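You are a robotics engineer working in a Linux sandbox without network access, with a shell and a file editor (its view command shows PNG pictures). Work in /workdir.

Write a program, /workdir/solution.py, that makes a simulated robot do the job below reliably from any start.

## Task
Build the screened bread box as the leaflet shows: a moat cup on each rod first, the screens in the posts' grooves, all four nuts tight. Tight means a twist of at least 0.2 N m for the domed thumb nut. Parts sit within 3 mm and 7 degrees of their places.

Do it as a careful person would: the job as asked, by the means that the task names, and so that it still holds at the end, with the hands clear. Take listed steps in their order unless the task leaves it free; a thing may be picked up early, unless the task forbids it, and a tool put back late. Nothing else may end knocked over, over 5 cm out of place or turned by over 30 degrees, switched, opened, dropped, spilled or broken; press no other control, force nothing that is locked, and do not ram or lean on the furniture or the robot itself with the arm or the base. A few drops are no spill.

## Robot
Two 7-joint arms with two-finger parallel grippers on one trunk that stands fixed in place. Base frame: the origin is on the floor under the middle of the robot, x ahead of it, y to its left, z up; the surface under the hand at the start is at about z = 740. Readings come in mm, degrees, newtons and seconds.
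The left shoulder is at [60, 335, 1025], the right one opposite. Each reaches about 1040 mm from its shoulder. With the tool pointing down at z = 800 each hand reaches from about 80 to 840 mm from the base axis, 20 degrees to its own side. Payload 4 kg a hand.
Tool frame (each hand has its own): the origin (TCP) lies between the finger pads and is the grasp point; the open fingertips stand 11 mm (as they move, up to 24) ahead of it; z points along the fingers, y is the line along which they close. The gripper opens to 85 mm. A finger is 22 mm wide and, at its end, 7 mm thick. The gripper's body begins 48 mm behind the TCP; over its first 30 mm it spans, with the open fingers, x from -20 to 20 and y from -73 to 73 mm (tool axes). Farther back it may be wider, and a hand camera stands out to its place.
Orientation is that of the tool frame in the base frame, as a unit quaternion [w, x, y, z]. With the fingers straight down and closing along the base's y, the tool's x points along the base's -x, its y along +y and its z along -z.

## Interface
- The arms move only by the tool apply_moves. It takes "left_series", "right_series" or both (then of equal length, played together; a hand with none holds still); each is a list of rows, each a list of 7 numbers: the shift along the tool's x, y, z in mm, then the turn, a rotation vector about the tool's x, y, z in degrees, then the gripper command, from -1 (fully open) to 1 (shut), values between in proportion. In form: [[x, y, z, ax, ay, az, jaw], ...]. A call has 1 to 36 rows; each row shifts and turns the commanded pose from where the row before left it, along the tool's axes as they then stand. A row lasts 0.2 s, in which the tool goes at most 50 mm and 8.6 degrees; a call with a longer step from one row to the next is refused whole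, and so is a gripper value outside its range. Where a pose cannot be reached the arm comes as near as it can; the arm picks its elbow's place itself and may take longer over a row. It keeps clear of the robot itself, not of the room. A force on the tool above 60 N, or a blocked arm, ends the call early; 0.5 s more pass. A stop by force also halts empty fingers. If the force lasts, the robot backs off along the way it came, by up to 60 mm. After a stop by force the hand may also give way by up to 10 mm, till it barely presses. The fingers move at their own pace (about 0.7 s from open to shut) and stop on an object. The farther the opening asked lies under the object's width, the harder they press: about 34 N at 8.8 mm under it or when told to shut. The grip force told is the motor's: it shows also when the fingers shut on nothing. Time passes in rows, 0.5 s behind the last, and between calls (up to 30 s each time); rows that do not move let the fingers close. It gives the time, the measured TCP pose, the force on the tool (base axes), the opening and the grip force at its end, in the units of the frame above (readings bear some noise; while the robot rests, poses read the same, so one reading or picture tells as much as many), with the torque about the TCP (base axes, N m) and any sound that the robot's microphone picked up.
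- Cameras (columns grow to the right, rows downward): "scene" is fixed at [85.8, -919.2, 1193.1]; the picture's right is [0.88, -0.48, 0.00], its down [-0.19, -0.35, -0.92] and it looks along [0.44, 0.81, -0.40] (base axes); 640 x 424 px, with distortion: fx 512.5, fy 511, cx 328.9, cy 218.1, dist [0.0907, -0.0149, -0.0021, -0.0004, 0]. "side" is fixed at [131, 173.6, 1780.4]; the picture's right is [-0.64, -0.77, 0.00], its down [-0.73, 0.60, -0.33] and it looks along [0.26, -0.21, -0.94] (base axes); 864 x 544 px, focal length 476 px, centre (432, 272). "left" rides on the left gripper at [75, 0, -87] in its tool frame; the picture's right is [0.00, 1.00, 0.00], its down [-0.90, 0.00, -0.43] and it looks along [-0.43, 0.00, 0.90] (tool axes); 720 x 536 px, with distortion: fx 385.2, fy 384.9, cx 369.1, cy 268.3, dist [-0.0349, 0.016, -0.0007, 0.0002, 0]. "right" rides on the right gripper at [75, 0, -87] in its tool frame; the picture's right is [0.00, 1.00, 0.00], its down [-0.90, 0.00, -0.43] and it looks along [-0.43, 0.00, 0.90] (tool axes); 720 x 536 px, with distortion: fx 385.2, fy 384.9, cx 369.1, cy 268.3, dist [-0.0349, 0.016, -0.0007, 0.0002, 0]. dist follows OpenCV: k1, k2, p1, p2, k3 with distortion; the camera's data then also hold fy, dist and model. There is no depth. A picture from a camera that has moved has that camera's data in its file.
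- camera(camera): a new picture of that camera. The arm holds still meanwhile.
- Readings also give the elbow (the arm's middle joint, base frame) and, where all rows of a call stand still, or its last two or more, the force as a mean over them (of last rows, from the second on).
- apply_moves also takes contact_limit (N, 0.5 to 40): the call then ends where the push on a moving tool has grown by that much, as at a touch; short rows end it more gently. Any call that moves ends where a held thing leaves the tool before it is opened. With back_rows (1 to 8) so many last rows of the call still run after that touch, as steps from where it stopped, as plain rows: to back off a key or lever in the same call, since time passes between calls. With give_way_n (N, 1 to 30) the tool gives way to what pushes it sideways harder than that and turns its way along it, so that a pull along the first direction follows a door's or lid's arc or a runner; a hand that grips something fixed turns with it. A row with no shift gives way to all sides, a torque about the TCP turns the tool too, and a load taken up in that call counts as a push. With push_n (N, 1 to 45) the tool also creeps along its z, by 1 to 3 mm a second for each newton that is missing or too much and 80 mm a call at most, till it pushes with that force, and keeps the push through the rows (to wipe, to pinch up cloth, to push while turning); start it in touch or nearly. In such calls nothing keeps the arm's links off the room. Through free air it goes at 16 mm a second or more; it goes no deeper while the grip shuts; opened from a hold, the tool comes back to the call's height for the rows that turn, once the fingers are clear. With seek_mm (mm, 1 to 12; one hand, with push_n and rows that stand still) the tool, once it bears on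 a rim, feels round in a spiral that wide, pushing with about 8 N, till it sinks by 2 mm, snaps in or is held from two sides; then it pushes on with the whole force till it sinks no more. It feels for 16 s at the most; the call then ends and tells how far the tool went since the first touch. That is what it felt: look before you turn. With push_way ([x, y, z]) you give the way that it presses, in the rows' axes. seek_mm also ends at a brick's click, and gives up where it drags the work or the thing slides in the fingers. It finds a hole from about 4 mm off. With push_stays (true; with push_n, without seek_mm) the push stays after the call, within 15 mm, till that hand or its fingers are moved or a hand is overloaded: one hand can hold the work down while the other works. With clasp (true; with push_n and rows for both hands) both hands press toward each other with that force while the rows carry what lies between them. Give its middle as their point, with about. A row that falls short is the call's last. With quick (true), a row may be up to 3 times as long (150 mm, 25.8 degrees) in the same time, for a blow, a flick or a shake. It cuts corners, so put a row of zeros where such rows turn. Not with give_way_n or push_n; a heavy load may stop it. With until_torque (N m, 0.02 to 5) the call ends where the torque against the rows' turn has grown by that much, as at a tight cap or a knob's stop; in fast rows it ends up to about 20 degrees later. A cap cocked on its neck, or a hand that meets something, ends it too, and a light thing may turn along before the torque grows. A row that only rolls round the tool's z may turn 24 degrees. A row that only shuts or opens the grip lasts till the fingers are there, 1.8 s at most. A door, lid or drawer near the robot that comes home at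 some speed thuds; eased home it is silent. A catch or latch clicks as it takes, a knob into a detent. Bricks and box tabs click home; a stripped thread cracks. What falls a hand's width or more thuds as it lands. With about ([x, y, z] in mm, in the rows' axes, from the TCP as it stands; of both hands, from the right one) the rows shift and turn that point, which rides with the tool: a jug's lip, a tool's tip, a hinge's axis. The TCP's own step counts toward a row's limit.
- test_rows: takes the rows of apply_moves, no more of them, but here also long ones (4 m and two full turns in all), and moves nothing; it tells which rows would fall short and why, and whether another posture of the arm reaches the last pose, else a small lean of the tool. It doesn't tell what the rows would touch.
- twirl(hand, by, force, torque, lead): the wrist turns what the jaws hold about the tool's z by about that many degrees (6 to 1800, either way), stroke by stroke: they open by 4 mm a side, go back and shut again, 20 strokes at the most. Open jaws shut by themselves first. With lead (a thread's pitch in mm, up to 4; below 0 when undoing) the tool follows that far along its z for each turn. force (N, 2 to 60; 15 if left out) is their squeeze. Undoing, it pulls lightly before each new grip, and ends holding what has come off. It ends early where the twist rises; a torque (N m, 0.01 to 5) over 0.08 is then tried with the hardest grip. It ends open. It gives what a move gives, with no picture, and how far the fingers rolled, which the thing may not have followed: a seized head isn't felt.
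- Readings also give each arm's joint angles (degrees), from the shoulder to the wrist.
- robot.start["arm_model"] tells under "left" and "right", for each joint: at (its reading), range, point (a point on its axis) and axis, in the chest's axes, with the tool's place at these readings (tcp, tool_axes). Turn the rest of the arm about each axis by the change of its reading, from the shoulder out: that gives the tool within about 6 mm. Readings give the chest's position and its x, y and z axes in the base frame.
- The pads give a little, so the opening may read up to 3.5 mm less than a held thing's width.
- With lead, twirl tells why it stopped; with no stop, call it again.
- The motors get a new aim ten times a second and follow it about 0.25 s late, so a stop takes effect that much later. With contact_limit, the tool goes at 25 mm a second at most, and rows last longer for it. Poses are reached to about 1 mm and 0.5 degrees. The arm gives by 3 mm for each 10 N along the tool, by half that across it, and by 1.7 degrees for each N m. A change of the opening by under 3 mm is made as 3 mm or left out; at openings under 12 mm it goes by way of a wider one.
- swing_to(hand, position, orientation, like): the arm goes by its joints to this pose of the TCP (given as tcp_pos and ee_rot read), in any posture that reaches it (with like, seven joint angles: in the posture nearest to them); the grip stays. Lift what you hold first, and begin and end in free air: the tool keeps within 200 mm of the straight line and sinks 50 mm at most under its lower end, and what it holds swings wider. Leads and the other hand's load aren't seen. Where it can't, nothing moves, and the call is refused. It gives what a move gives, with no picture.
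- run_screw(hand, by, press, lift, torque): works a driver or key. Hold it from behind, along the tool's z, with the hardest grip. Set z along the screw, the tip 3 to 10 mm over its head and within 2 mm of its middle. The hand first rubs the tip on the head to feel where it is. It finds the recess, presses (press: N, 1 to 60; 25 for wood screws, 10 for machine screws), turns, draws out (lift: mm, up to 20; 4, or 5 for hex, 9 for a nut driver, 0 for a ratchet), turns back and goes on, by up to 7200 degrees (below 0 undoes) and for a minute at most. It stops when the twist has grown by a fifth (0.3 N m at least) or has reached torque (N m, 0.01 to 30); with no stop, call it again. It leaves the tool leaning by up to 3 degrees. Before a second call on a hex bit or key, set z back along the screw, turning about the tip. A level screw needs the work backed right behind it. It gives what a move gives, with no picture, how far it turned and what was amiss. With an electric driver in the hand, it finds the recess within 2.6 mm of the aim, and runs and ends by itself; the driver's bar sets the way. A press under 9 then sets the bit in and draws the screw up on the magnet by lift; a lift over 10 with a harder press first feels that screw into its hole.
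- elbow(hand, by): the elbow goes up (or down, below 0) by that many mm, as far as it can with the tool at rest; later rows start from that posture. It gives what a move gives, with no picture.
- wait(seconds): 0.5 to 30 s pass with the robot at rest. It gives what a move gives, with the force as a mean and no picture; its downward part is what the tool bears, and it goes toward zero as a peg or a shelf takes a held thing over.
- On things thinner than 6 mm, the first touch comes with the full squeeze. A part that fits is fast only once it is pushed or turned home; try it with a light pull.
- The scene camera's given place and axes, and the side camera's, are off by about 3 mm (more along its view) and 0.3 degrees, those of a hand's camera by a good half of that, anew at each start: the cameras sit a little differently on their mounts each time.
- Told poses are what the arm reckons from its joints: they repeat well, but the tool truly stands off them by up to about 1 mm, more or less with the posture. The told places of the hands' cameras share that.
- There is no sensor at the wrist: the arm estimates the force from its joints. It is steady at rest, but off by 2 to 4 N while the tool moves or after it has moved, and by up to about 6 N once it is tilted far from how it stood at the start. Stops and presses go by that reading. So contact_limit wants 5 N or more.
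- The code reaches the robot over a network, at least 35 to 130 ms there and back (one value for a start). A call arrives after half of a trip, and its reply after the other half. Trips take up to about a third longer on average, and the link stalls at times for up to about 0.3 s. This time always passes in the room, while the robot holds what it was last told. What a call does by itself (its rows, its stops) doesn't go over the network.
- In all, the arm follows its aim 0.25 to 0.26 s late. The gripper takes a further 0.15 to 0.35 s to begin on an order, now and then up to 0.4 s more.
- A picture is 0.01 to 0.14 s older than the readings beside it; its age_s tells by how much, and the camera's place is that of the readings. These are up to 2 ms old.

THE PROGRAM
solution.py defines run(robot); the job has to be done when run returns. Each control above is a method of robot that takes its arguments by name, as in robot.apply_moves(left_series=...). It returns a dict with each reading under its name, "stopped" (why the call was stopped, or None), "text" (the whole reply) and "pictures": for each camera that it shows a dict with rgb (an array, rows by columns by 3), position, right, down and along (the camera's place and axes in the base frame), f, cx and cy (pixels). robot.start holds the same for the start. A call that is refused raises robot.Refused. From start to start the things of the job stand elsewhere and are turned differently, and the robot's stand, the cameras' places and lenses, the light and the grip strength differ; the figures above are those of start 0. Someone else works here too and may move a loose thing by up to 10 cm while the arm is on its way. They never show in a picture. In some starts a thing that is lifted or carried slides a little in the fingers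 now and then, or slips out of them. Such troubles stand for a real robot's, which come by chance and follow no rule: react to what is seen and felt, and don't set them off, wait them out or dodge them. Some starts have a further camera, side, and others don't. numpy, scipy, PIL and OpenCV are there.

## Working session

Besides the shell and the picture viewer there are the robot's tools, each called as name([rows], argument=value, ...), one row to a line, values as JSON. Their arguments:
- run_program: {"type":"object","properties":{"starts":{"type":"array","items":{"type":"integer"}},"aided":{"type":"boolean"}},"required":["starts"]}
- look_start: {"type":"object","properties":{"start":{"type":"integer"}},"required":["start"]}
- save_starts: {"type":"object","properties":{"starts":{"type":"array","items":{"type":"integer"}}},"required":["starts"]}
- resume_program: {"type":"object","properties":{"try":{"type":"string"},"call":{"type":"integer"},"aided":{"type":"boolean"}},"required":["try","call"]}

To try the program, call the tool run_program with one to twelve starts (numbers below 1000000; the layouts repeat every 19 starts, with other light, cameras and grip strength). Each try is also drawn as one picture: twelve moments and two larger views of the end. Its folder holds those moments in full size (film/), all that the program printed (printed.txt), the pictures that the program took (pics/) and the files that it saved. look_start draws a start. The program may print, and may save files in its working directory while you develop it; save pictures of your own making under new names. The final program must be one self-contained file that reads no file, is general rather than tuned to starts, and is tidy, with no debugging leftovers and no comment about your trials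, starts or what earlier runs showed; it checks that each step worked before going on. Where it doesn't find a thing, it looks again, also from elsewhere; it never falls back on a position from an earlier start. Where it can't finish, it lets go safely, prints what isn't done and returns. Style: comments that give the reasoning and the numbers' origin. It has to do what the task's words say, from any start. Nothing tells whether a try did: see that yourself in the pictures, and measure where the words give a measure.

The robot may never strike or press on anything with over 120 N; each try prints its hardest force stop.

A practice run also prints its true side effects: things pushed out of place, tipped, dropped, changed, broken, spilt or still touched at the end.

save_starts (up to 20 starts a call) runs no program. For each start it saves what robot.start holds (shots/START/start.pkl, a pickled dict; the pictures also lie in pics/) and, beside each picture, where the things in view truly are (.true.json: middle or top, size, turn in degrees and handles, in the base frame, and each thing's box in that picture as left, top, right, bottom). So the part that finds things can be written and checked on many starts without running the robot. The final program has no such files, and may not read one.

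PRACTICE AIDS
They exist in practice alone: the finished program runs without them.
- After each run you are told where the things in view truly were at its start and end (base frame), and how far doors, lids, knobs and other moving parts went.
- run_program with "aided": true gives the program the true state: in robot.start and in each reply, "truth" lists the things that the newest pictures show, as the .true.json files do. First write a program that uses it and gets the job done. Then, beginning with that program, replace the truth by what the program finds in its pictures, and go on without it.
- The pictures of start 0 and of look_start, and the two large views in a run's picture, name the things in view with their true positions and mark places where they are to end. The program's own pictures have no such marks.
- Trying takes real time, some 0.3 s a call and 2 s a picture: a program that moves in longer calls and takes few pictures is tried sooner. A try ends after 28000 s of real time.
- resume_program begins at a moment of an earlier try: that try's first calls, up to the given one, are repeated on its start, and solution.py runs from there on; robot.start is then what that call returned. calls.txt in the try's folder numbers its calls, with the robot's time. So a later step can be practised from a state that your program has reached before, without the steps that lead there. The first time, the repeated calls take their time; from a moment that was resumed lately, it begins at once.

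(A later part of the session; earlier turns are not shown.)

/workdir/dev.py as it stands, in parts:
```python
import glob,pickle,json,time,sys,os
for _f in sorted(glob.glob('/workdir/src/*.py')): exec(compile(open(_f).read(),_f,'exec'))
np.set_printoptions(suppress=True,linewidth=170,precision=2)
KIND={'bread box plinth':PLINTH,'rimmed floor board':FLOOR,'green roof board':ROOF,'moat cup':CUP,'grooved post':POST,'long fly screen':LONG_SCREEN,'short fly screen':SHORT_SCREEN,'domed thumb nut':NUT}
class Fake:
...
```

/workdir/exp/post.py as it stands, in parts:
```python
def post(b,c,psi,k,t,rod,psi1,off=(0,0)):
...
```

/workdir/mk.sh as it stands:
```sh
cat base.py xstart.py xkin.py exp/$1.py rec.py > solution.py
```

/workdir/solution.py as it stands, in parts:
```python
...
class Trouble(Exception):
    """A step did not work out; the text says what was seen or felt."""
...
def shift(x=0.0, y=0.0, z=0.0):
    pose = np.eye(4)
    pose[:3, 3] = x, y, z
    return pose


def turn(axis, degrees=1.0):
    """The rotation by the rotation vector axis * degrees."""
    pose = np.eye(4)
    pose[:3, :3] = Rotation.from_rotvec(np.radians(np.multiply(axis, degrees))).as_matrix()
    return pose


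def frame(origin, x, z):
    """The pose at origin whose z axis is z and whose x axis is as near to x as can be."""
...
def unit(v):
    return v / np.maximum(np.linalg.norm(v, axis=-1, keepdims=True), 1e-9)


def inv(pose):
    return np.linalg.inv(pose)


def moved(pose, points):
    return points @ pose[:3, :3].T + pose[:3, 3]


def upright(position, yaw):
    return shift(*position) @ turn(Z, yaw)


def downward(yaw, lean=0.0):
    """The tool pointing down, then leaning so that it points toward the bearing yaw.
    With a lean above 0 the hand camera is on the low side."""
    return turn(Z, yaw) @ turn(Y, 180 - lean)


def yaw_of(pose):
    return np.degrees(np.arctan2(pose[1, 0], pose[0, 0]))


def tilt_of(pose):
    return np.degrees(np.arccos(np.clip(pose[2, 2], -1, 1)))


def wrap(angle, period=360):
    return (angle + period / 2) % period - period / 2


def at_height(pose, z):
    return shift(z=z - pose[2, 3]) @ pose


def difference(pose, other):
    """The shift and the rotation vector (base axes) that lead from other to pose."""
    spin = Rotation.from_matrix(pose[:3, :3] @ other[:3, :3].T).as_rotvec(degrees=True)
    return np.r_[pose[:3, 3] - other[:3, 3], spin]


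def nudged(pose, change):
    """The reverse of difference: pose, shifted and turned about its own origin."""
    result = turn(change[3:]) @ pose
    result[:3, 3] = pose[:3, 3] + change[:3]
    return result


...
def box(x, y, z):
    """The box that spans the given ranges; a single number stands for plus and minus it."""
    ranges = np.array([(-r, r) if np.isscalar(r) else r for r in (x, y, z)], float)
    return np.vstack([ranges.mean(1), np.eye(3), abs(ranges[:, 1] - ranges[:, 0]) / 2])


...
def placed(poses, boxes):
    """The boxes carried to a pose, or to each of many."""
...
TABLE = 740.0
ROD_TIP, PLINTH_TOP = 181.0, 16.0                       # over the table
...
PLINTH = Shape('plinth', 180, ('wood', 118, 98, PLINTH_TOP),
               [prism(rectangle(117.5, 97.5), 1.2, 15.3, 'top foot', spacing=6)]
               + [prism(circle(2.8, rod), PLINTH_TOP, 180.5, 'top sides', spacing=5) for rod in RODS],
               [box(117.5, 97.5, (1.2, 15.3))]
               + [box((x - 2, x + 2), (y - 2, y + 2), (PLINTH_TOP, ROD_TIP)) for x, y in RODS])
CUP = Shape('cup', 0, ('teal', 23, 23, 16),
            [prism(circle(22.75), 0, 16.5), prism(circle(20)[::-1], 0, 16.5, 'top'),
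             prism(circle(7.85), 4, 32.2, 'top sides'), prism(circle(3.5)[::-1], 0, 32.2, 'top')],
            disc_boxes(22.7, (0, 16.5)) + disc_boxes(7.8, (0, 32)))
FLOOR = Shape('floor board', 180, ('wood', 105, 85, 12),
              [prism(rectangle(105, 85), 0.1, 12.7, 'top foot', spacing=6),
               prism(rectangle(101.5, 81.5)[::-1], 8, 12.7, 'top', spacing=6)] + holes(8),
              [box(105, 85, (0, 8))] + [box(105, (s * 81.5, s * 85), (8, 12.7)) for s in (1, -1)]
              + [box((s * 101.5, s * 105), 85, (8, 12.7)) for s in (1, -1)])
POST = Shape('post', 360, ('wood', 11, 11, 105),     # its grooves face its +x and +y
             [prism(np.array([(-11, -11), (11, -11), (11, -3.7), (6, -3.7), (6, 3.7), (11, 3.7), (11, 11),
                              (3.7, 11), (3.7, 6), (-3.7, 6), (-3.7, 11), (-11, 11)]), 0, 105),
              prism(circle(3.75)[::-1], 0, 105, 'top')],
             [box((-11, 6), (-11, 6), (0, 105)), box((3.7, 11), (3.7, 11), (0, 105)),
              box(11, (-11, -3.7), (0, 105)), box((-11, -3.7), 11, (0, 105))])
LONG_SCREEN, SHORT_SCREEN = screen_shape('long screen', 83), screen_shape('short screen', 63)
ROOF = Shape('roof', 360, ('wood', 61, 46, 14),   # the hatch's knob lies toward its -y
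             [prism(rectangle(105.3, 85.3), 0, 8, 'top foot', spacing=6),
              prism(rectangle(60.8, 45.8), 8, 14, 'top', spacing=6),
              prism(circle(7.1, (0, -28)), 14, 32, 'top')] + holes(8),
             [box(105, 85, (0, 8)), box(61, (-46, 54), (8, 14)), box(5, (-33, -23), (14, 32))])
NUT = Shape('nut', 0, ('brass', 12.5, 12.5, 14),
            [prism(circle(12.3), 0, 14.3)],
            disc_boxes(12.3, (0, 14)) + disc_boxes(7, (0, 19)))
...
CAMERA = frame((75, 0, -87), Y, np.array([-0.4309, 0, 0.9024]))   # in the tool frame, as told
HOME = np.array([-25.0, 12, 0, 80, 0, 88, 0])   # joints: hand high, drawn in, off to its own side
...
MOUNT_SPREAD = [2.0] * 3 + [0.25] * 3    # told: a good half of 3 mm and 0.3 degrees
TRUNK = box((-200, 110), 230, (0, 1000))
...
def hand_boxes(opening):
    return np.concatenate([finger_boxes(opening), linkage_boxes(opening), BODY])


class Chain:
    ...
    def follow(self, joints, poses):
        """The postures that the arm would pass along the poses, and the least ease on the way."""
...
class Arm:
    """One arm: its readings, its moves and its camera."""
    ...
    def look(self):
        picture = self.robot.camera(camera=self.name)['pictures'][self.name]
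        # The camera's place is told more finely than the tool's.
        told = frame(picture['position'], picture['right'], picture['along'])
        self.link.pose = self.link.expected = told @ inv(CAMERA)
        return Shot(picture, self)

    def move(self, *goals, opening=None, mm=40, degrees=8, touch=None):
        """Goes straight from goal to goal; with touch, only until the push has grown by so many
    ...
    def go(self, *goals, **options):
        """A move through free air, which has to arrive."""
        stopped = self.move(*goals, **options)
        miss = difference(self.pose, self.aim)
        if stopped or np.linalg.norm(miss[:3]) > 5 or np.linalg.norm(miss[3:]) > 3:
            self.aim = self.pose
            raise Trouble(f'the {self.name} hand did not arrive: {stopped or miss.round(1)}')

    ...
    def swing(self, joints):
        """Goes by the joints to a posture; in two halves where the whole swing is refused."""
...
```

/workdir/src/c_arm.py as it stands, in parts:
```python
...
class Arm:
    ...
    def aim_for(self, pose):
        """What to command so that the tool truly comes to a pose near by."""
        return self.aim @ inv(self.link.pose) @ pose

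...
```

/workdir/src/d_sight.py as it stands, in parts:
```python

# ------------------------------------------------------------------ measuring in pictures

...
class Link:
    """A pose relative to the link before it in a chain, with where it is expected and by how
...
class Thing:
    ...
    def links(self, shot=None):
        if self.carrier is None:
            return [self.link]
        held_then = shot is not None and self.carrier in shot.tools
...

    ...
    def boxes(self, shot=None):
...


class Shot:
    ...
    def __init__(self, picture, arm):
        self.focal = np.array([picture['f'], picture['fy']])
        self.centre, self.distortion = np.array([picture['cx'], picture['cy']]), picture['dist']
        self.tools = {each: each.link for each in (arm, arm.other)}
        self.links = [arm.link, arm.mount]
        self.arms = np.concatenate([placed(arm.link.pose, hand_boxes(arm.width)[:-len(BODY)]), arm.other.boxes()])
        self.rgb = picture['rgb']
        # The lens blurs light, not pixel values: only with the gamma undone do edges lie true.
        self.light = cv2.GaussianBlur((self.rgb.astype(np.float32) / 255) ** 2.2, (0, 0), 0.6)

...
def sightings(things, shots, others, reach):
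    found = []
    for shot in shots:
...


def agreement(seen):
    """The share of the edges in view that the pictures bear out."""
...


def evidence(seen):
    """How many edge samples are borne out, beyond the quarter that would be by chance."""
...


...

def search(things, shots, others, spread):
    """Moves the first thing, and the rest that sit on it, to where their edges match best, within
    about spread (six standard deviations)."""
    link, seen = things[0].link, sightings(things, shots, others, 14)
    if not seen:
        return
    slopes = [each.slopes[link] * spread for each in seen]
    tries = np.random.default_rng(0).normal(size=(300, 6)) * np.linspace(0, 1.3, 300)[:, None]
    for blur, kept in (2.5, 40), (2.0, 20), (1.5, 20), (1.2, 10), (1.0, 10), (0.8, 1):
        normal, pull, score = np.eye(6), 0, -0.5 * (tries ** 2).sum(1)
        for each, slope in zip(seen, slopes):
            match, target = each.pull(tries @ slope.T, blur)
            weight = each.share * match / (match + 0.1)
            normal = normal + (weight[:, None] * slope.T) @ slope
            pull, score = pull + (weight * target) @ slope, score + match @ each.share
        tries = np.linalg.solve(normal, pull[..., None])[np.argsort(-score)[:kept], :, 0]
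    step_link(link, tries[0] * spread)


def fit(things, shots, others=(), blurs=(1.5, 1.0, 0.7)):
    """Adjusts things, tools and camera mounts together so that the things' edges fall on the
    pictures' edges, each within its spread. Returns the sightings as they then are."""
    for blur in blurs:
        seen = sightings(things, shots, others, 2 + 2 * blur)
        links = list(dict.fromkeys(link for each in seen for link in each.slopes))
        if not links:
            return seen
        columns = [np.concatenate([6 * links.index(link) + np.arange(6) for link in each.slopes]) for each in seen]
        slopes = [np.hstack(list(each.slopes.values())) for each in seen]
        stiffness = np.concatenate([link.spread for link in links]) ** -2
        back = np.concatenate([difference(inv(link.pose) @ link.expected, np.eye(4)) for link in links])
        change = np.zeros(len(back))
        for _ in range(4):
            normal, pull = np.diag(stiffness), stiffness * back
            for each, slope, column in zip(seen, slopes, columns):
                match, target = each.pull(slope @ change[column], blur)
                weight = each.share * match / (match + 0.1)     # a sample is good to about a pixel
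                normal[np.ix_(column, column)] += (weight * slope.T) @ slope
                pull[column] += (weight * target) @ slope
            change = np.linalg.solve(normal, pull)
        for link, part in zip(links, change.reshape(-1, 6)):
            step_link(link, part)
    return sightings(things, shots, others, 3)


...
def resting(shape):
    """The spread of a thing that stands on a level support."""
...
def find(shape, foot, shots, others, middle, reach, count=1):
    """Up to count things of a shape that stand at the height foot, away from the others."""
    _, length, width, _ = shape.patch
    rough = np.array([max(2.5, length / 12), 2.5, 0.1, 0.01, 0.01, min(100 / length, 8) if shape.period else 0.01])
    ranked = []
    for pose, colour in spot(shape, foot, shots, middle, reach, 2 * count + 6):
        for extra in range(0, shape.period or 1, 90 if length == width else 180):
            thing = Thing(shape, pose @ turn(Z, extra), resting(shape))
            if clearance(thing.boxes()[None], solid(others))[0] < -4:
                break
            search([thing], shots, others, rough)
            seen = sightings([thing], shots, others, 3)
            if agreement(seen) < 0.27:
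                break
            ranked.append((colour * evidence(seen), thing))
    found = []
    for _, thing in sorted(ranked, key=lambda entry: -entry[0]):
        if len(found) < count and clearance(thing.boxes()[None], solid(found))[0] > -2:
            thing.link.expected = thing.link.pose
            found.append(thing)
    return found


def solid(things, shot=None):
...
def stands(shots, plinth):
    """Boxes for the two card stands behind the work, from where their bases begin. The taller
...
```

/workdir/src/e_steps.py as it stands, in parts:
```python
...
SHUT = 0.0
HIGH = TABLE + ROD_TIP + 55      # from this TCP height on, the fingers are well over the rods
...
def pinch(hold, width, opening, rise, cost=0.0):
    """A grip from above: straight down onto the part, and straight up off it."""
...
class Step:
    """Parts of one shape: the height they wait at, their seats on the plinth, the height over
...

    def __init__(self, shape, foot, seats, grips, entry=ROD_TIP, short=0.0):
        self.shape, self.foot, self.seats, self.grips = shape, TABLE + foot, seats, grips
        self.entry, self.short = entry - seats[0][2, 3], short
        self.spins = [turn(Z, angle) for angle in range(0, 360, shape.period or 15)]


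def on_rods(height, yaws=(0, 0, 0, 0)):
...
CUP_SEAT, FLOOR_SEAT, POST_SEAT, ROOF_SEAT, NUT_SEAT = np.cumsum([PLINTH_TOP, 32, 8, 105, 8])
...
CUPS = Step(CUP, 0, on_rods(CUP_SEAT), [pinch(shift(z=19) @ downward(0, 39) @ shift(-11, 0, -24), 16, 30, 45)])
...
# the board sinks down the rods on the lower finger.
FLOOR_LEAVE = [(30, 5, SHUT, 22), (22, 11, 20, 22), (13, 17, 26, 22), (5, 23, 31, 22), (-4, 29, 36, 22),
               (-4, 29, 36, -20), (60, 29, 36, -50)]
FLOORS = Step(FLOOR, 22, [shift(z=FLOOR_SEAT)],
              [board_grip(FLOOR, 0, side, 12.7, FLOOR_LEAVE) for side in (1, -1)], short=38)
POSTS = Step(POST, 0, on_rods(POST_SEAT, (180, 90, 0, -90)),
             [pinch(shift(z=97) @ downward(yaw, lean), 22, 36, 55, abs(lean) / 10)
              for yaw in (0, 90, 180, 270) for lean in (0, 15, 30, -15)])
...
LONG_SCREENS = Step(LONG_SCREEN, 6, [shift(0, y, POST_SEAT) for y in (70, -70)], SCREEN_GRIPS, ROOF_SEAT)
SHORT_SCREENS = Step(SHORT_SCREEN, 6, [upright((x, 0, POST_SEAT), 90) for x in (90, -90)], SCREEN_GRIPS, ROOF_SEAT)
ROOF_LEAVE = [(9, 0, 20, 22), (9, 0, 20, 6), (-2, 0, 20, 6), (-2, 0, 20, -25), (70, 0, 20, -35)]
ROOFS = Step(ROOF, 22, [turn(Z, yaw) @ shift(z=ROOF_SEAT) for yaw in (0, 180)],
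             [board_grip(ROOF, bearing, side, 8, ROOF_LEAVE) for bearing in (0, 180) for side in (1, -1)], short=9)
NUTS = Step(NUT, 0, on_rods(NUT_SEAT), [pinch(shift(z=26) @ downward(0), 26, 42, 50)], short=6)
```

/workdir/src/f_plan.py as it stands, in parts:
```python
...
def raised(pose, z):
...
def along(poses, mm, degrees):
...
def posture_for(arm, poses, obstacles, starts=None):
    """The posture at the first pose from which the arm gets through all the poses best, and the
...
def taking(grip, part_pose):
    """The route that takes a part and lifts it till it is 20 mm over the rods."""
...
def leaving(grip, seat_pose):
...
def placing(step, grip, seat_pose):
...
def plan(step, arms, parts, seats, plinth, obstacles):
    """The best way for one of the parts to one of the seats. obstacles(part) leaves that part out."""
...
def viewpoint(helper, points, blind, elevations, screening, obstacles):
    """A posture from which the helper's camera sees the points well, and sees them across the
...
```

```bash
cd /workdir; python - <<'E'
s=open('src/d_sight.py').read()
old=s[s.index("def search("):s.index("    if not seen:\n        return\n")]
new='''def search(link, things, shots, others, spread):
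    """Moves a link to where the things' edges match best, within about spread (six standard
    deviations)."""
    seen = sightings(things, shots, others, 14)
'''
s=s.replace(old,new)
s=s.replace("search([thing], shots, others, rough)","search(thing.link, [thing], shots, others, rough)")
s=s.replace('''def fit(things''','''def relocate(link, things, shots, others, spread):
    """A search that, as long as the match is poor, starts again from farther off."""
    start, results = link.pose, []
    for k, jump in enumerate(np.random.default_rng(0).normal(size=(16, 6)) * spread):
        link.pose = start @ nudged(np.eye(4), jump * min(k / 3, 2.5))
        search(link, things, shots, others, spread)
        seen = sightings(things, shots, others, 3)
        results.append((evidence(seen), link.pose))
        if agreement(seen) > 0.36:
            break
    link.pose = max(results, key=lambda result: result[0])[1]


def fit(things''')
open('src/d_sight.py','w').write(s)

s=open('src/e_steps.py').read()
s=s.replace("ROOFS = Step(ROOF, 22, [turn(Z, yaw) @ shift(z=ROOF_SEAT) for yaw in (0, 180)],","ROOFS = Step(ROOF, 22, [shift(z=ROOF_SEAT)],")
s=s.replace("FLOOR_LEAVE = [(30, 5, SHUT, 22), (22, 11, 20, 22),","FLOOR_LEAVE = [(34, 0, 20, 22), (22, 11, 20, 22),")
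s=s.replace("ROOF_LEAVE = [(9, 0, 20, 22), (9, 0, 20, 6), (-2, 0, 20, 6), (-2, 0, 20, -25), (70, 0, 20, -35)]","ROOF_LEAVE = [(8, 0, 16, 22), (8, 0, 16, -25), (70, 0, 16, -35)]")
s=s.replace("for side in (1, -1)], short=9)","for side in (1, -1)], short=12)")
old=s[s.index("NUTS = "):]
new='''STROKE = 120                     # of a nut, clockwise seen from above


def nut_grip(lean):
    grip = pinch(shift(z=26) @ downward(0, lean), 26, 38, 50, abs(lean) / 4)
    grip.leave = [(turn(Z, -angle) @ grip.hold, 38) for angle in range(0, STROKE + 1, 30)]
    grip.leave.append((shift(z=50) @ grip.leave[-1][0], 38))
    return grip


NUTS = Step(NUT, 0, on_rods(NUT_SEAT), [nut_grip(lean) for lean in (0, 15, -15)], short=6)
LEAFLET = CUPS, FLOORS, POSTS, LONG_SCREENS, SHORT_SCREENS, ROOFS, NUTS
'''
s=s.replace(old,new)
open('src/e_steps.py','w').write(s)
E
cat > src/g_job.py <<'E'


# ------------------------------------------------------------------ the job

TABLE_BOX = box((190, 1000), (-1400, 700), (TABLE - 40, TABLE - 3))
# Camera places (x, y, z) and the tool's bearing and lean for a look over the left half of the
# table; those for the right half are their mirror images.
SURVEY = [(340, 330, 1150, 0, -10), (360, 60, 1150, 0, -10), (450, 20, 1120, 80, 0),
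          (560, 60, 1160, 170, -25), (560, 330, 1160, 180, -25), (500, 400, 1120, 260, 0)]
WORK_AREA = (500, 0), (280, 600)         # its middle, and how far it reaches from there
HOVER = 5                                # a part is lined up this far over where it may catch


def play(shape, shift_spread, turn_spread):
    """A spread in all directions; a round thing has no turn about its axis to be seen."""
    return np.array([shift_spread] * 3 + [turn_spread] * 2 + [turn_spread if shape.period else 0.01])


def offset(thing, target):
    """The farthest that any of a thing's edges lies off its place, sideways."""
    points = thing.shape.edges[:, 0]
    return np.linalg.norm((moved(thing.pose, points) - moved(target, points))[:, :2], axis=1).max()


class Job:
    def __init__(self, robot):
        state = dict(robot.start)
        self.arms = left, right = [Arm(robot, name, state) for name in ('left', 'right')]
        left.other, right.other = right, left
        self.fixtures, self.plinth, self.things = [TABLE_BOX, TRUNK], None, []
        self.seated = {step: {} for step in LEAFLET}     # step: {number of the seat: part}

    def built(self):
        return [self.plinth] + [thing for thing in self.things if thing.carrier is self.plinth]

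    def loose(self, shape=None):
        return [thing for thing in self.things
                if thing.carrier is None and thing is not self.plinth and shape in (None, thing.shape)]

    def obstacles(self, without=None):
        return np.concatenate([self.fixtures, solid(thing for thing in self.things if thing is not without)])

    # -------------------------------------------------------------- getting about

    def swing_room(self, arm, joints):
        return swing_room(arm, arm.joints, joints, np.concatenate([self.obstacles(), arm.other.boxes()]))

    def park(self, arm):
        if abs(arm.joints - HOME).max() < 8:
            return
        for _ in range(3):
            if self.swing_room(arm, HOME) > 10:
                break
            arm.move(shift(-15, 20 * arm.side, 40) @ arm.aim)
        arm.swing(HOME)

    def travel(self, arm, joints):
        """Takes one arm to a posture, and the other one out of its way."""
        if self.swing_room(arm.other, HOME) < 10:
            self.park(arm)
        self.park(arm.other)
        if self.swing_room(arm, joints) < 10:
            self.park(arm)
        arm.swing(joints)

    def draw_in(self):
        """Lifts both hands over everything on the table, and parks them."""
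        for arm in self.arms:
            x, y, z = arm.aim[:3, 3]
            drawn = shift(min(480 - x, 0), arm.side * max(200 - arm.side * y, 0), max(1080 - z, 0))
            arm.move(raised(arm.aim, 1030), drawn @ arm.aim)
        for arm in self.arms:
            self.park(arm)

    # -------------------------------------------------------------- looking

    def look_around(self):
        shots = []
        for arm in self.arms:
            tools = [shift(x, arm.side * y, z) @ downward(arm.side * yaw, lean) @ shift(*-CAMERA[:3, 3])
                     for x, y, z, yaw, lean in SURVEY]
            joints, _ = posture_for(arm, tools, self.obstacles())
            if joints is None:
                raise Trouble(f'the {arm.name} arm finds no way to look over the table')
            self.travel(arm, joints)
            for tool in tools:
                arm.move(tool)
                shots.append(arm.look())
        return shots

    def survey(self):
        """Finds the plinth and all the parts that are not on it yet."""
        shots, first = self.look_around(), self.plinth is None
        if first:
            found = find(PLINTH, TABLE, shots, [], *WORK_AREA)
            if not found:
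                raise Trouble('the plinth is not to be seen')
            self.plinth = found[0]
            if abs(wrap(yaw_of(self.plinth.pose) + 135)) > 90:    # its front is to face the robot
                self.plinth.link = Link(self.plinth.pose @ turn(Z, 180), resting(PLINTH))
        else:
            relocate(self.plinth.link, self.built(), shots, [], np.array([6, 6, 0.1, 0.01, 0.01, 2]))
        self.things = self.built()
        # The big things come first: they tell how the cameras sit, and they hide small ones.
        for group, blurs in ((FLOORS, ROOFS), (4, 2.5, 1.5, 1)), ((LONG_SCREENS, SHORT_SCREENS, POSTS, CUPS, NUTS), (1.5, 1)):
            for step in group:
                missing = len(step.seats) - len(self.seated[step])
                if missing:
                    self.things += find(step.shape, step.foot, shots, self.things, *WORK_AREA, missing)
            fit(self.things, shots, blurs=blurs)
        for arm in self.arms:
            arm.mount = Link(arm.mount.pose, np.divide(MOUNT_SPREAD, 6))
        if first:
            self.fixtures += stands(shots, self.plinth)
            for board in self.loose(FLOOR) + self.loose(ROOF):      # the riser under it
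                self.fixtures.append(placed(at_height(board.pose, TABLE), [box(66, 60, (0, 20))])[0])
            screens = self.loose(LONG_SCREEN) + self.loose(SHORT_SCREEN)
            if screens:                                             # the rack they stand in
                x, y, _ = np.mean([screen.pose[:3, 3] for screen in screens], 0)
                self.fixtures.append(placed(upright((x, y, TABLE), yaw_of(screens[0].pose)), [box(57, 71, (0, 45))])[0])
        note('survey', self, shots)

    def check_loose(self, part, shot):
        """Measures a part from close by; it and its neighbours have to be where they were."""
        before = part.pose
        ranked = []
        for quarter in range(4 if part.shape is POST else 1):
            part.link.pose = before @ turn(Z, 90 * quarter)
            search(part.link, [part], [shot], self.things, np.array([2, 2, 0.1, 0.01, 0.01, resting(part.shape)[5] / 3]))
            ranked.append((agreement(sightings([part], [shot], self.things, 3)) - 0.03 * (quarter > 0), part.link.pose))
        match, part.link.pose = max(ranked, key=lambda entry: entry[0])
        part.link.expected = part.link.pose
        seen = fit(self.things, [shot])
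        note('close', self, [shot], part, ranked=[round(r[0], 2) for r in ranked], near=[(s.thing.shape.name[:4], s.count, round(agreement([s]), 2)) for s in seen])
        if match < 0.27:
            raise Trouble(f'the {part.shape.name} is not where it was')
        return abs(wrap(yaw_of(part.pose) - yaw_of(before))) < 20

    def measure(self, part, eyes):
        """Measures a part and what is built so far, with the cameras of the arms in eyes."""
        shots, built = [arm.look() for arm in eyes], self.built()
        for shot in shots:
            search(shot.links[0], built, [shot], self.things, play(PLINTH, 1.5, 0.3))
        relocate(part.link, [part], shots, self.things, play(part.shape, 2, 2))
        part.link.expected = part.link.pose
        seen = fit(list(dict.fromkeys([part, *built])), shots, self.things, (2, 1.2, 0.8))
        match = agreement([each for each in seen if each.thing is part])
        note('measure', self, shots, part, match=[(s.count, round(agreement([s]), 2)) for s in seen if s.thing is part],
             built=[round(agreement([s for s in seen if s.thing is not part and s.shot is shot]), 2) for shot in shots])
        if match < 0.22:
            raise Trouble(f'the {part.shape.name} is not to be seen where it should be')

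    def watch(self, way):
        """Brings the free hand's camera to where it sees the part go in. Returns the arms that look."""
        arm, part, seat = way.arm, way.part, self.target(way, 0)
        route = placing(way.step, way.grip, seat)
        poses = along([arm.aim] + [pose for pose, _ in route], 40, 20)
        trace, _ = arm.chain.follow(arm.joints[None], poses)
        obstacles = np.concatenate([self.obstacles(), *placed(poses, hand_boxes(40)), *arm.chain.links(trace[:, 0])])
        hover = self.target(way, way.step.entry + HOVER)
        edges = part.shape.edges[::7, 0]
        points = np.concatenate([moved(hover, edges), moved(seat, edges)])
        screening = np.concatenate([solid(self.built()[1:]), arm.boxes(), placed(seat @ way.grip.hold, hand_boxes(20))])
        blind = unit(part.pose[:3, 3] - (arm.aim @ CAMERA)[:3, 3])
        joints = viewpoint(arm.other, points, blind, way.step.elevations, screening, obstacles)
        if joints is None:
            note('no viewpoint')
            return [arm]
        arm.other.swing(joints)
        return [arm, arm.other]

    # -------------------------------------------------------------- one part

    def take(self, way):
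        """Returns whether the part is in the hand; it is not if the close look upsets the plan."""
        arm, part, grip = way.arm, way.part, way.grip
        self.travel(arm, way.joints)
        pose, opening = taking(grip, part.pose @ way.spin)[1]
        arm.go(pose, opening=opening)
        if not self.check_loose(part, arm.look()):
            arm.go(raised(arm.aim, HIGH))
            return False
        *route, (lifted, _) = [(arm.aim_for(pose), opening) for pose, opening in taking(grip, part.pose @ way.spin)[1:]]
        for pose, opening in route:
            if opening == SHUT and arm.opening != SHUT:
                arm.grip(SHUT)
            arm.go(pose, opening=opening, mm=8, degrees=2, contact_limit=10)
        if abs(arm.width - grip.width + 0.5) > 3:
            raise Trouble(f'the fingers shut to {arm.width} mm on the {part.shape.name}')
        part.carrier, part.link = arm, Link(inv(grip.hold), play(part.shape, 3, 3))
        arm.go(shift(z=min(45, lifted[2, 3] - arm.aim[2, 3])) @ arm.aim, mm=12)
        arm.go(lifted, mm=25)
        return True

    def carry(self, way):
        arm = way.arm
        self.measure(way.part, [arm])
        over = placing(way.step, way.grip, self.plinth.pose @ way.step.seats[way.seat] @ way.seat_spin)[0][0]
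        arm.go(*arc(arm.aim, over, way.long_way), mm=30)

    def target(self, way, height):
        """Where the part belongs while it is height over its seat."""
        seat = way.step.seats[way.seat]
        pose = self.plinth.pose @ seat @ way.seat_spin
        if way.step is POSTS and height < 60:
            # The floor board's rim passes 0.5 mm from two of the post's faces.
            floor = self.seated[FLOORS][0].pose
            floor = floor @ turn(Z, 180 * round(wrap(yaw_of(floor) - yaw_of(self.plinth.pose)) / 180))
            pose = floor @ shift(*-0.4 * np.sign(seat[:2, 3]), -FLOOR_SEAT) @ seat
        elif way.step in (LONG_SCREENS, SHORT_SCREENS):
            # Posts have play on their rods, so the grooves are taken as they were measured.
            grooves = [moved(post.pose, np.array(groove)) for post in self.seated[POSTS].values()
                       for groove in ((8, 0, 105), (0, 8, 105))]
            a, b = (min(grooves, key=lambda groove: np.linalg.norm(groove - moved(pose, np.array([end, 0, 105]))))
                    for end in np.array([-1, 1]) * way.step.shape.patch[1])
            pose = frame((a + b) / 2 - 105 * Z, b - a, Z)
        if not way.part.shape.period:
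            pose = frame(pose[:3, 3], way.part.pose[:3, 0], Z)
        return shift(z=height) @ pose

    def height(self, way):
        return way.part.pose[2, 3] - self.target(way, 0)[2, 3]

    def aim_at(self, way, height):
        return self.target(way, height) @ inv(way.part.pose) @ way.arm.aim

    def line_up(self, way, eyes, height):
        for _ in range(3):
            # The hand always arrives from above, so that its joints' friction acts the same way.
            goal = self.aim_at(way, height)
            way.arm.go(raised(way.arm.aim, goal[2, 3] + 4), shift(z=4) @ goal, goal, mm=6, degrees=2)
            self.measure(way.part, eyes)
            note('line', miss=difference(way.part.pose, self.target(way, height)).round(2), offset=round(offset(way.part, self.target(way, height)), 2))
            if offset(way.part, self.target(way, height)) < 0.5:
                break

    def set_down(self, way, eyes):
        """Feels the part down to its seat. Where it catches, it is lined up anew."""
        step, arm = way.step, way.arm
        self.measure(way.part, eyes)
        height = step.entry
        for attempt in range(6):
            self.line_up(way, eyes, height + HOVER)
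            aside = shift(*0.5 * (attempt > 1) * turn(Z, 100 * attempt)[:3, 0])
            heights = [h for h in (height + 1.5, height - 15) if h > step.short] + [step.short - 1]
            stopped = arm.move(*[aside @ self.aim_at(way, h) for h in heights], mm=2.5, contact_limit=6 + attempt)
            self.measure(way.part, eyes)
            height = self.height(way)
            note('down', height=round(height, 1), stopped=stopped and stopped[:50], force=arm.state[arm.name + '_force'])
            if height < step.short + 1.3:
                return
        raise Trouble(f'the {step.shape.name} catches {height:.0f} mm over its seat')

    def tighten(self, way, eyes):
        arm, nut, grip = way.arm, way.part, way.grip
        for stroke in range(30):
            axis = self.target(way, self.height(way))
            spin = [axis @ turn(Z, -angle) @ inv(axis) @ arm.aim for angle in range(8, STROKE + 1, 8)]
            stopped = arm.move(*spin, degrees=8.5, until_torque=0.45)
            note('stroke', stopped=stopped and stopped[:90], torque=arm.state[arm.name + '_ft_torque'], force=arm.state[arm.name + '_force'])
            if stroke == 0:
                self.seat(way)
            arm.grip(grip.leave[0][1])
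            base = self.plinth.pose @ way.step.seats[way.seat] @ way.seat_spin
            start = arm.aim_for(shift(z=self.height(way)) @ base @ grip.hold)
            arm.go(start)
            self.measure(nut, [arm])
            note('nut', height=round(self.height(way), 2))
            if stopped and self.height(way) < 1:
                return
            base = self.plinth.pose @ way.step.seats[way.seat] @ way.seat_spin
            arm.go(arm.aim_for(shift(z=self.height(way)) @ base @ grip.hold))
            arm.grip(SHUT)
        raise Trouble('a nut does not come tight')

    def seat(self, way):
        """From now on the part counts as sitting on the plinth."""
        part, pose = way.part, inv(self.plinth.pose) @ way.part.pose
        part.carrier, part.link = self.plinth, Link(pose, play(part.shape, 0.7, 1))

    def let_go(self, way, eyes):
        arm, part, grip = way.arm, way.part, way.grip
        seat = self.target(way, 0)
        if way.step is NUTS:
            arm.go(raised(shift(z=30) @ arm.aim, HIGH))
        else:
            nominal = self.plinth.pose @ way.step.seats[way.seat] @ way.seat_spin
            slipped = shift(*(arm.link.pose - nominal @ grip.hold)[:2, 3])
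            route = [(arm.aim_for(slipped @ pose), opening) for pose, opening in leaving(grip, nominal)]
            arm.grip(route[0][1])
            self.seat(way)
            for pose, opening in route[1:-1]:
                arm.go(pose, opening=opening, mm=8, degrees=2, contact_limit=12)
            arm.go(route[-1][0])
        part.link.pose = inv(self.plinth.pose) @ seat
        self.measure(part, eyes)
        miss = difference(part.pose, seat)
        note('seated', miss=miss.round(1))
        if np.linalg.norm(miss[:3]) > 3 or np.linalg.norm(miss[3:]) > 7:
            raise Trouble(f'the {part.shape.name} does not sit right')
        self.seated[way.step][way.seat] = part

    def fit_part(self, step):
        parts = self.loose(step.shape)
        if not parts:
            raise Trouble(f'no {step.shape.name} is to be seen')
        seats = [seat for seat in range(len(step.seats)) if seat not in self.seated[step]]
        way = plan(step, self.arms, parts, seats, self.plinth, self.obstacles)
        if way is None:
            raise Trouble(f'there is no way for a {step.shape.name} to its seat')
        note('way', part=step.shape.name, arm=way.arm.name, at=way.part.pose[:3, 3].round(), seat=way.seat, grip=step.grips.index(way.grip), ease=round(way.ease))
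        if self.take(way):
            self.carry(way)
            eyes = self.watch(way)
            self.set_down(way, eyes)
            if step is NUTS:
                self.tighten(way, eyes)
            self.let_go(way, eyes)


def run(robot):
    job = Job(robot)
    try:
        job.draw_in()
        job.survey()
        for step in LEAFLET:
            while len(job.seated[step]) < len(step.seats):
                job.fit_part(step)
        job.draw_in()
    except Trouble as trouble:
        print(trouble)
E
python - <<'E'
s=open('/workdir/src/e_steps.py').read()
s=s.replace("entry=ROD_TIP, short=0.0):","entry=ROD_TIP, short=0.0, elevations=(25, 40, 55)):")
s=s.replace("        self.entry, self.short = entry - seats[0][2, 3], short\n","        self.entry, self.short, self.elevations = entry - seats[0][2, 3], short, elevations\n")
s=s.replace("short=38)","short=38, elevations=(55, 70, 85))").replace("short=12)","short=12, elevations=(55, 70, 85))")
open('/workdir/src/e_steps.py','w').write(s)
E
cat > rec.py <<'E'

# ---- development recorder (not part of the final program) ----
import pickle as _pk, time as _tm, traceback as _tb
np.set_printoptions(suppress=True,linewidth=200,precision=2)
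_KIND={'bread box plinth':PLINTH,'rimmed floor board':FLOOR,'green roof board':ROOF,'moat cup':CUP,'grooved post':POST,'long fly screen':LONG_SCREEN,'short fly screen':SHORT_SCREEN,'domed thumb nut':NUT}
_R=None; _NOTES=[]; _SNAP=[]
class _Rec:
    def __init__(s,r):
        s._r=r; s.start=r.start; s.Refused=r.Refused; s.log=[('start',{},s._slim(r.start))]; s.clock=0; s.npic=0
    def _slim(s,d):
        d=dict(d); d['pictures']={c:{k:v for k,v in p.items() if k!='rgb'} for c,p in d.get('pictures',{}).items()}; return d
    def __getattr__(s,n):
        f=getattr(s._r,n)
        def g(*a,**k):
            try: r=f(*a,**k)
            except s.Refused as e:
                s.log.append((n,k,{'refused':str(e)})); note('refused',n=n,why=str(e)[:100]); raise
            s.log.append((n,k,s._slim(r))); s.clock=r.get('clock',s.clock); s.npic+=n=='camera'
            if r.get('stopped') and 'as much as was asked' not in r['stopped']: note('STOP',why=r['stopped'][:150])
            return r
        return g
def _true(shots_n,thing):
    best=None
    for n,k,r in _R.log[-shots_n:]:
        for t in r.get('truth',[]):
            if _KIND.get(t['name']) is thing.shape:
                d=np.array(t['centre'])-moved(thing.pose,np.array([0,0,thing.shape.height/2]))
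                if best is None or np.linalg.norm(d)<np.linalg.norm(best[0]): best=d,t
    return best
def note(tag,job=None,shots=(),part=None,**k):
    txt=' '.join(f'{a}={b}' for a,b in k.items()).replace('np.float64','').replace('np.float32','')
    if part is not None:
        txt+=f' at={part.pose[:3,3].round(1)} tilt={tilt_of(part.pose):.1f}'
        t,p=_true(len(shots),part),_true(len(shots),job.plinth)
        if t: txt+=f' true-est={t[0][:2].round(1)} foot={t[1]["foot_top_z"][0]}'
        if p: txt+=f' plinth={p[0][:2].round(1)}'
    elif tag=='survey':
        txt+=' '.join(f"{t.shape.name[:5]}({t.pose[0,3]:.0f},{t.pose[1,3]:.0f},{yaw_of(t.pose):.0f})" for t in job.things)
    if job is not None:
        _SNAP.append(dict(tag=tag,call=len(_R.log)-1,pic=_R.npic,part=job.things.index(part) if part in job.things else None,
            things=[(t.shape.name,t.pose,getattr(t.carrier,'name',t.carrier and 'plinth')) for t in job.things],fixtures=job.fixtures,
            cams=[s.pose for s in shots],mounts=[a.mount.pose for a in job.arms],tools=[a.link.pose for a in job.arms]))
    _NOTES.append(f'{len(_R.log)-1:4d} p{_R.npic} t{_R.clock:.0f} c{_tm.process_time():.0f} {tag} {txt}')
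_run=run
def run(robot):
    global _R
    _R=r=_Rec(robot)
    try: _run(r)
    except Exception: _NOTES.append(_tb.format_exc()); print(_tb.format_exc()[-300:])
    finally:
        _pk.dump(r.log,open('log.pkl','wb')); _pk.dump(_SNAP,open('snap.pkl','wb')); open('notes.txt','w').write('\n'.join(_NOTES)+'\n')
E
echo 'cat src/*.py "$@" rec.py > solution.py' > mk.sh; cat > exp/stop.py <<'E'

_fit=Job.fit_part
def _fp(self,step):
    if sum(map(len,self.seated.values()))>=2: raise Trouble('enough')
    _fit(self,step)
Job.fit_part=_fp
E
sh mk.sh exp/stop.py; python -c "import solution"; sed -i 's/^for _f in sorted/def note(*a,**k): pass\nfor _f in sorted/' dev.py; python t.py 0 12 4
```

```text
0 cup:l26/1s cup:l31/1s cup:r22/1s cup:r28/0s floor:l28/0s post:l31/1s post:r25/1s post:l34/0s post:l38/0s long :r31/0s long :r30/0s short:r23/0s short:r24/0s roof:r15/0s nut:r32/4s
12 cup:l31/1s cup:l42/1s cup:r30/1s cup:r30/0s floor:NONE/0s post:r33/1s post:r31/0s post:r29/0s post:NONE/1s long :l31/0s long :NONE/1s short:l32/0s short:r27/0s roof:NONE/0s nut:r37/2s
4 cup:l30/1s cup:l32/1s cup:l25/1s cup:r25/0s floor:NONE/0s post:r27/1s post:r29/1s post:l9/0s post:r14L/1s long :l32/0s long :l32/0s short:l22/0s short:NONE/0s roof:NONE/0s nut:l30/3s
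```

run_program(starts=[0,1,2], aided=true)

```text
start 0: the program ran to its end; ended at 69 s after 31 calls; force stops 0; side effects: none; picture: runs/021_start0/film.png
truly, at the start (base frame, mm): bread box plinth middle [510.0, -40.0, 831.0], turned -90.0 degrees; rimmed floor board middle [541.0, 231.0, 768.0], turned -94.0 degrees; green roof board middle [501.0, -295.0, 769.0], turned -81.0 degrees; moat cup middle [293.0, -211.0, 756.0], turned -91.0 degrees; grooved post middle [371.0, -141.0, 792.0], turned -62.0 degrees; moat cup middle [285.0, -281.0, 756.0], turned -95.0 degrees; grooved post middle [354.0, -276.0, 792.0], turned 65.0 degrees; moat cup middle [300.0, -391.0, 756.0], turned -90.0 degrees; grooved post middle [315.0, -335.0, 792.0], turned 7.0 degrees; moat cup middle [355.0, -477.0, 756.0], turned 70.0 degrees; grooved post middle [504.0, -446.0, 792.0], turned -178.0 degrees; long fly screen middle [383.0, 245.0, 798.0], turned -105.0 degrees; long fly screen middle [350.0, 254.0, 798.0], turned -105.0 degrees; short fly screen middle [317.0, 263.0, 798.0], turned -105.0 degrees; short fly screen middle [284.0, 271.0, 798.0], turned -105.0 degrees; domed thumb nut middle [348.0, -10.0, 750.0], turned -51.0 degrees
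truly, at the end (base frame, mm): bread box plinth middle [510.0, -40.0, 831.0], turned -90.0 degrees; rimmed floor board middle [541.0, 231.0, 768.0], turned -94.0 degrees; green roof board middle [501.0, -295.0, 769.0], turned -81.0 degrees; moat cup middle [293.0, -211.0, 756.0], turned -91.0 degrees; grooved post middle [371.0, -141.0, 792.0], turned -62.0 degrees; moat cup middle [285.0, -281.0, 756.0], turned -95.0 degrees; grooved post middle [354.0, -276.0, 792.0], turned 65.0 degrees; moat cup middle [300.0, -391.0, 756.0], turned -90.0 degrees; grooved post middle [315.0, -335.0, 792.0], turned 7.0 degrees; moat cup middle [355.0, -477.0, 756.0], turned 70.0 degrees; grooved post middle [504.0, -446.0, 792.0], turned -178.0 degrees; long fly screen middle [383.0, 245.0, 798.0], turned -105.0 degrees; long fly screen middle [350.0, 254.0, 798.0], turned -105.0 degrees; short fly screen middle [317.0, 263.0, 798.0], turned -105.0 degrees; short fly screen middle [284.0, 271.0, 798.0], turned -105.0 degrees; domed thumb nut middle [348.0, -10.0, 750.0], turned -51.0 degrees
^^^^^^^^^^^^^^^^^^^^^^^^^^^^^^^^^^^^^^^^^^^^^^^^^^^^^^^^^^^^^^^^^^^^^^^^^^^^^^^^^^^^^^^^^^^^^^^^^^^^^^^^^^
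  File "solution.py", line 1400, in note
    txt+=f' at={part.pose[:3,3].round(1)} tilt={tilt_of(part.pose):.1f}'
                ^^^^^^^^^
AttributeError: 'str' object has no attribute 'pose'

start 1: the program ran to its end; ended at 70 s after 31 calls; force stops 0; side effects: none; picture: runs/021_start1/film.png
truly, at the start (base frame, mm): bread box plinth middle [503.0, -88.0, 831.0], turned -100.0 degrees; rimmed floor board middle [516.0, 186.0, 768.0], turned -88.0 degrees; green roof board middle [528.0, -383.0, 769.0], turned -104.0 degrees; moat cup middle [279.0, -257.0, 756.0], turned -101.0 degrees; grooved post middle [274.0, -175.0, 792.0], turned -64.0 degrees; moat cup middle [266.0, -343.0, 756.0], turned -91.0 degrees; grooved post middle [390.0, -279.0, 792.0], turned 71.0 degrees; moat cup middle [304.0, -418.0, 756.0], turned -94.0 degrees; grooved post middle [368.0, -345.0, 792.0], turned 3.0 degrees; moat cup middle [280.0, -526.0, 756.0], turned -54.0 degrees; grooved post middle [391.0, -507.0, 792.0], turned 178.0 degrees; long fly screen middle [373.0, 201.0, 798.0], turned -94.0 degrees; long fly screen middle [339.0, 203.0, 798.0], turned -94.0 degrees; short fly screen middle [305.0, 205.0, 798.0], turned -94.0 degrees; short fly screen middle [271.0, 207.0, 798.0], turned -94.0 degrees; domed thumb nut middle [266.0, -27.0, 750.0], turned 69.0 degrees
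truly, at the end (base frame, mm): bread box plinth middle [503.0, -88.0, 831.0], turned -100.0 degrees; rimmed floor board middle [516.0, 186.0, 768.0], turned -88.0 degrees; green roof board middle [528.0, -383.0, 769.0], turned -104.0 degrees; moat cup middle [279.0, -257.0, 756.0], turned -101.0 degrees; grooved post middle [274.0, -175.0, 792.0], turned -64.0 degrees; moat cup middle [266.0, -343.0, 756.0], turned -91.0 degrees; grooved post middle [390.0, -279.0, 792.0], turned 71.0 degrees; moat cup middle [304.0, -418.0, 756.0], turned -94.0 degrees; grooved post middle [368.0, -345.0, 792.0], turned 3.0 degrees; moat cup middle [280.0, -526.0, 756.0], turned -54.0 degrees; grooved post middle [391.0, -507.0, 792.0], turned 178.0 degrees; long fly screen middle [373.0, 201.0, 798.0], turned -94.0 degrees; long fly screen middle [339.0, 203.0, 798.0], turned -94.0 degrees; short fly screen middle [305.0, 205.0, 798.0], turned -94.0 degrees; short fly screen middle [271.0, 207.0, 798.0], turned -94.0 degrees; domed thumb nut middle [266.0, -27.0, 750.0], turned 69.0 degrees
^^^^^^^^^^^^^^^^^^^^^^^^^^^^^^^^^^^^^^^^^^^^^^^^^^^^^^^^^^^^^^^^^^^^^^^^^^^^^^^^^^^^^^^^^^^^^^^^^^^^^^^^^^
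  File "solution.py", line 1400, in note
    txt+=f' at={part.pose[:3,3].round(1)} tilt={tilt_of(part.pose):.1f}'
                ^^^^^^^^^
AttributeError: 'str' object has no attribute 'pose'

start 2: the program ran to its end; ended at 72 s after 31 calls; force stops 0; side effects: none; picture: runs/021_start2/film.png
truly, at the start (base frame, mm): bread box plinth middle [536.0, -7.0, 831.0], turned -91.0 degrees; rimmed floor board middle [578.0, 238.0, 768.0], turned -87.0 degrees; green roof board middle [555.0, -268.0, 769.0], turned -93.0 degrees; moat cup middle [321.0, -106.0, 756.0], turned -65.0 degrees; grooved post middle [419.0, -192.0, 792.0], turned -112.0 degrees; moat cup middle [355.0, -196.0, 756.0], turned -62.0 degrees; grooved post middle [414.0, -233.0, 792.0], turned 94.0 degrees; moat cup middle [331.0, -298.0, 756.0], turned -117.0 degrees; grooved post middle [434.0, -310.0, 792.0], turned 8.0 degrees; moat cup middle [340.0, -426.0, 756.0], turned -66.0 degrees; grooved post middle [400.0, -356.0, 792.0], turned 172.0 degrees; long fly screen middle [423.0, 339.0, 798.0], turned -57.0 degrees; long fly screen middle [395.0, 320.0, 798.0], turned -57.0 degrees; short fly screen middle [366.0, 302.0, 798.0], turned -57.0 degrees; short fly screen middle [338.0, 283.0, 798.0], turned -57.0 degrees; domed thumb nut middle [382.0, 70.0, 750.0], turned 30.0 degrees
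truly, at the end (base frame, mm): bread box plinth middle [536.0, -7.0, 831.0], turned -91.0 degrees; rimmed floor board middle [578.0, 238.0, 768.0], turned -87.0 degrees; green roof board middle [555.0, -268.0, 769.0], turned -93.0 degrees; moat cup middle [321.0, -106.0, 756.0], turned -65.0 degrees; grooved post middle [419.0, -192.0, 792.0], turned -112.0 degrees; moat cup middle [355.0, -196.0, 756.0], turned -62.0 degrees; grooved post middle [414.0, -233.0, 792.0], turned 94.0 degrees; moat cup middle [331.0, -298.0, 756.0], turned -117.0 degrees; grooved post middle [434.0, -310.0, 792.0], turned 8.0 degrees; moat cup middle [340.0, -426.0, 756.0], turned -66.0 degrees; grooved post middle [400.0, -356.0, 792.0], turned 172.0 degrees; long fly screen middle [423.0, 339.0, 798.0], turned -57.0 degrees; long fly screen middle [395.0, 320.0, 798.0], turned -57.0 degrees; short fly screen middle [366.0, 302.0, 798.0], turned -57.0 degrees; short fly screen middle [338.0, 283.0, 798.0], turned -57.0 degrees; domed thumb nut middle [382.0, 70.0, 750.0], turned 30.0 degrees
^^^^^^^^^^^^^^^^^^^^^^^^^^^^^^^^^^^^^^^^^^^^^^^^^^^^^^^^^^^^^^^^^^^^^^^^^^^^^^^^^^^^^^^^^^^^^^^^^^^^^^^^^^
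  File "solution.py", line 1400, in note
    txt+=f' at={part.pose[:3,3].round(1)} tilt={tilt_of(part.pose):.1f}'
                ^^^^^^^^^
AttributeError: 'str' object has no attribute 'pose'
```

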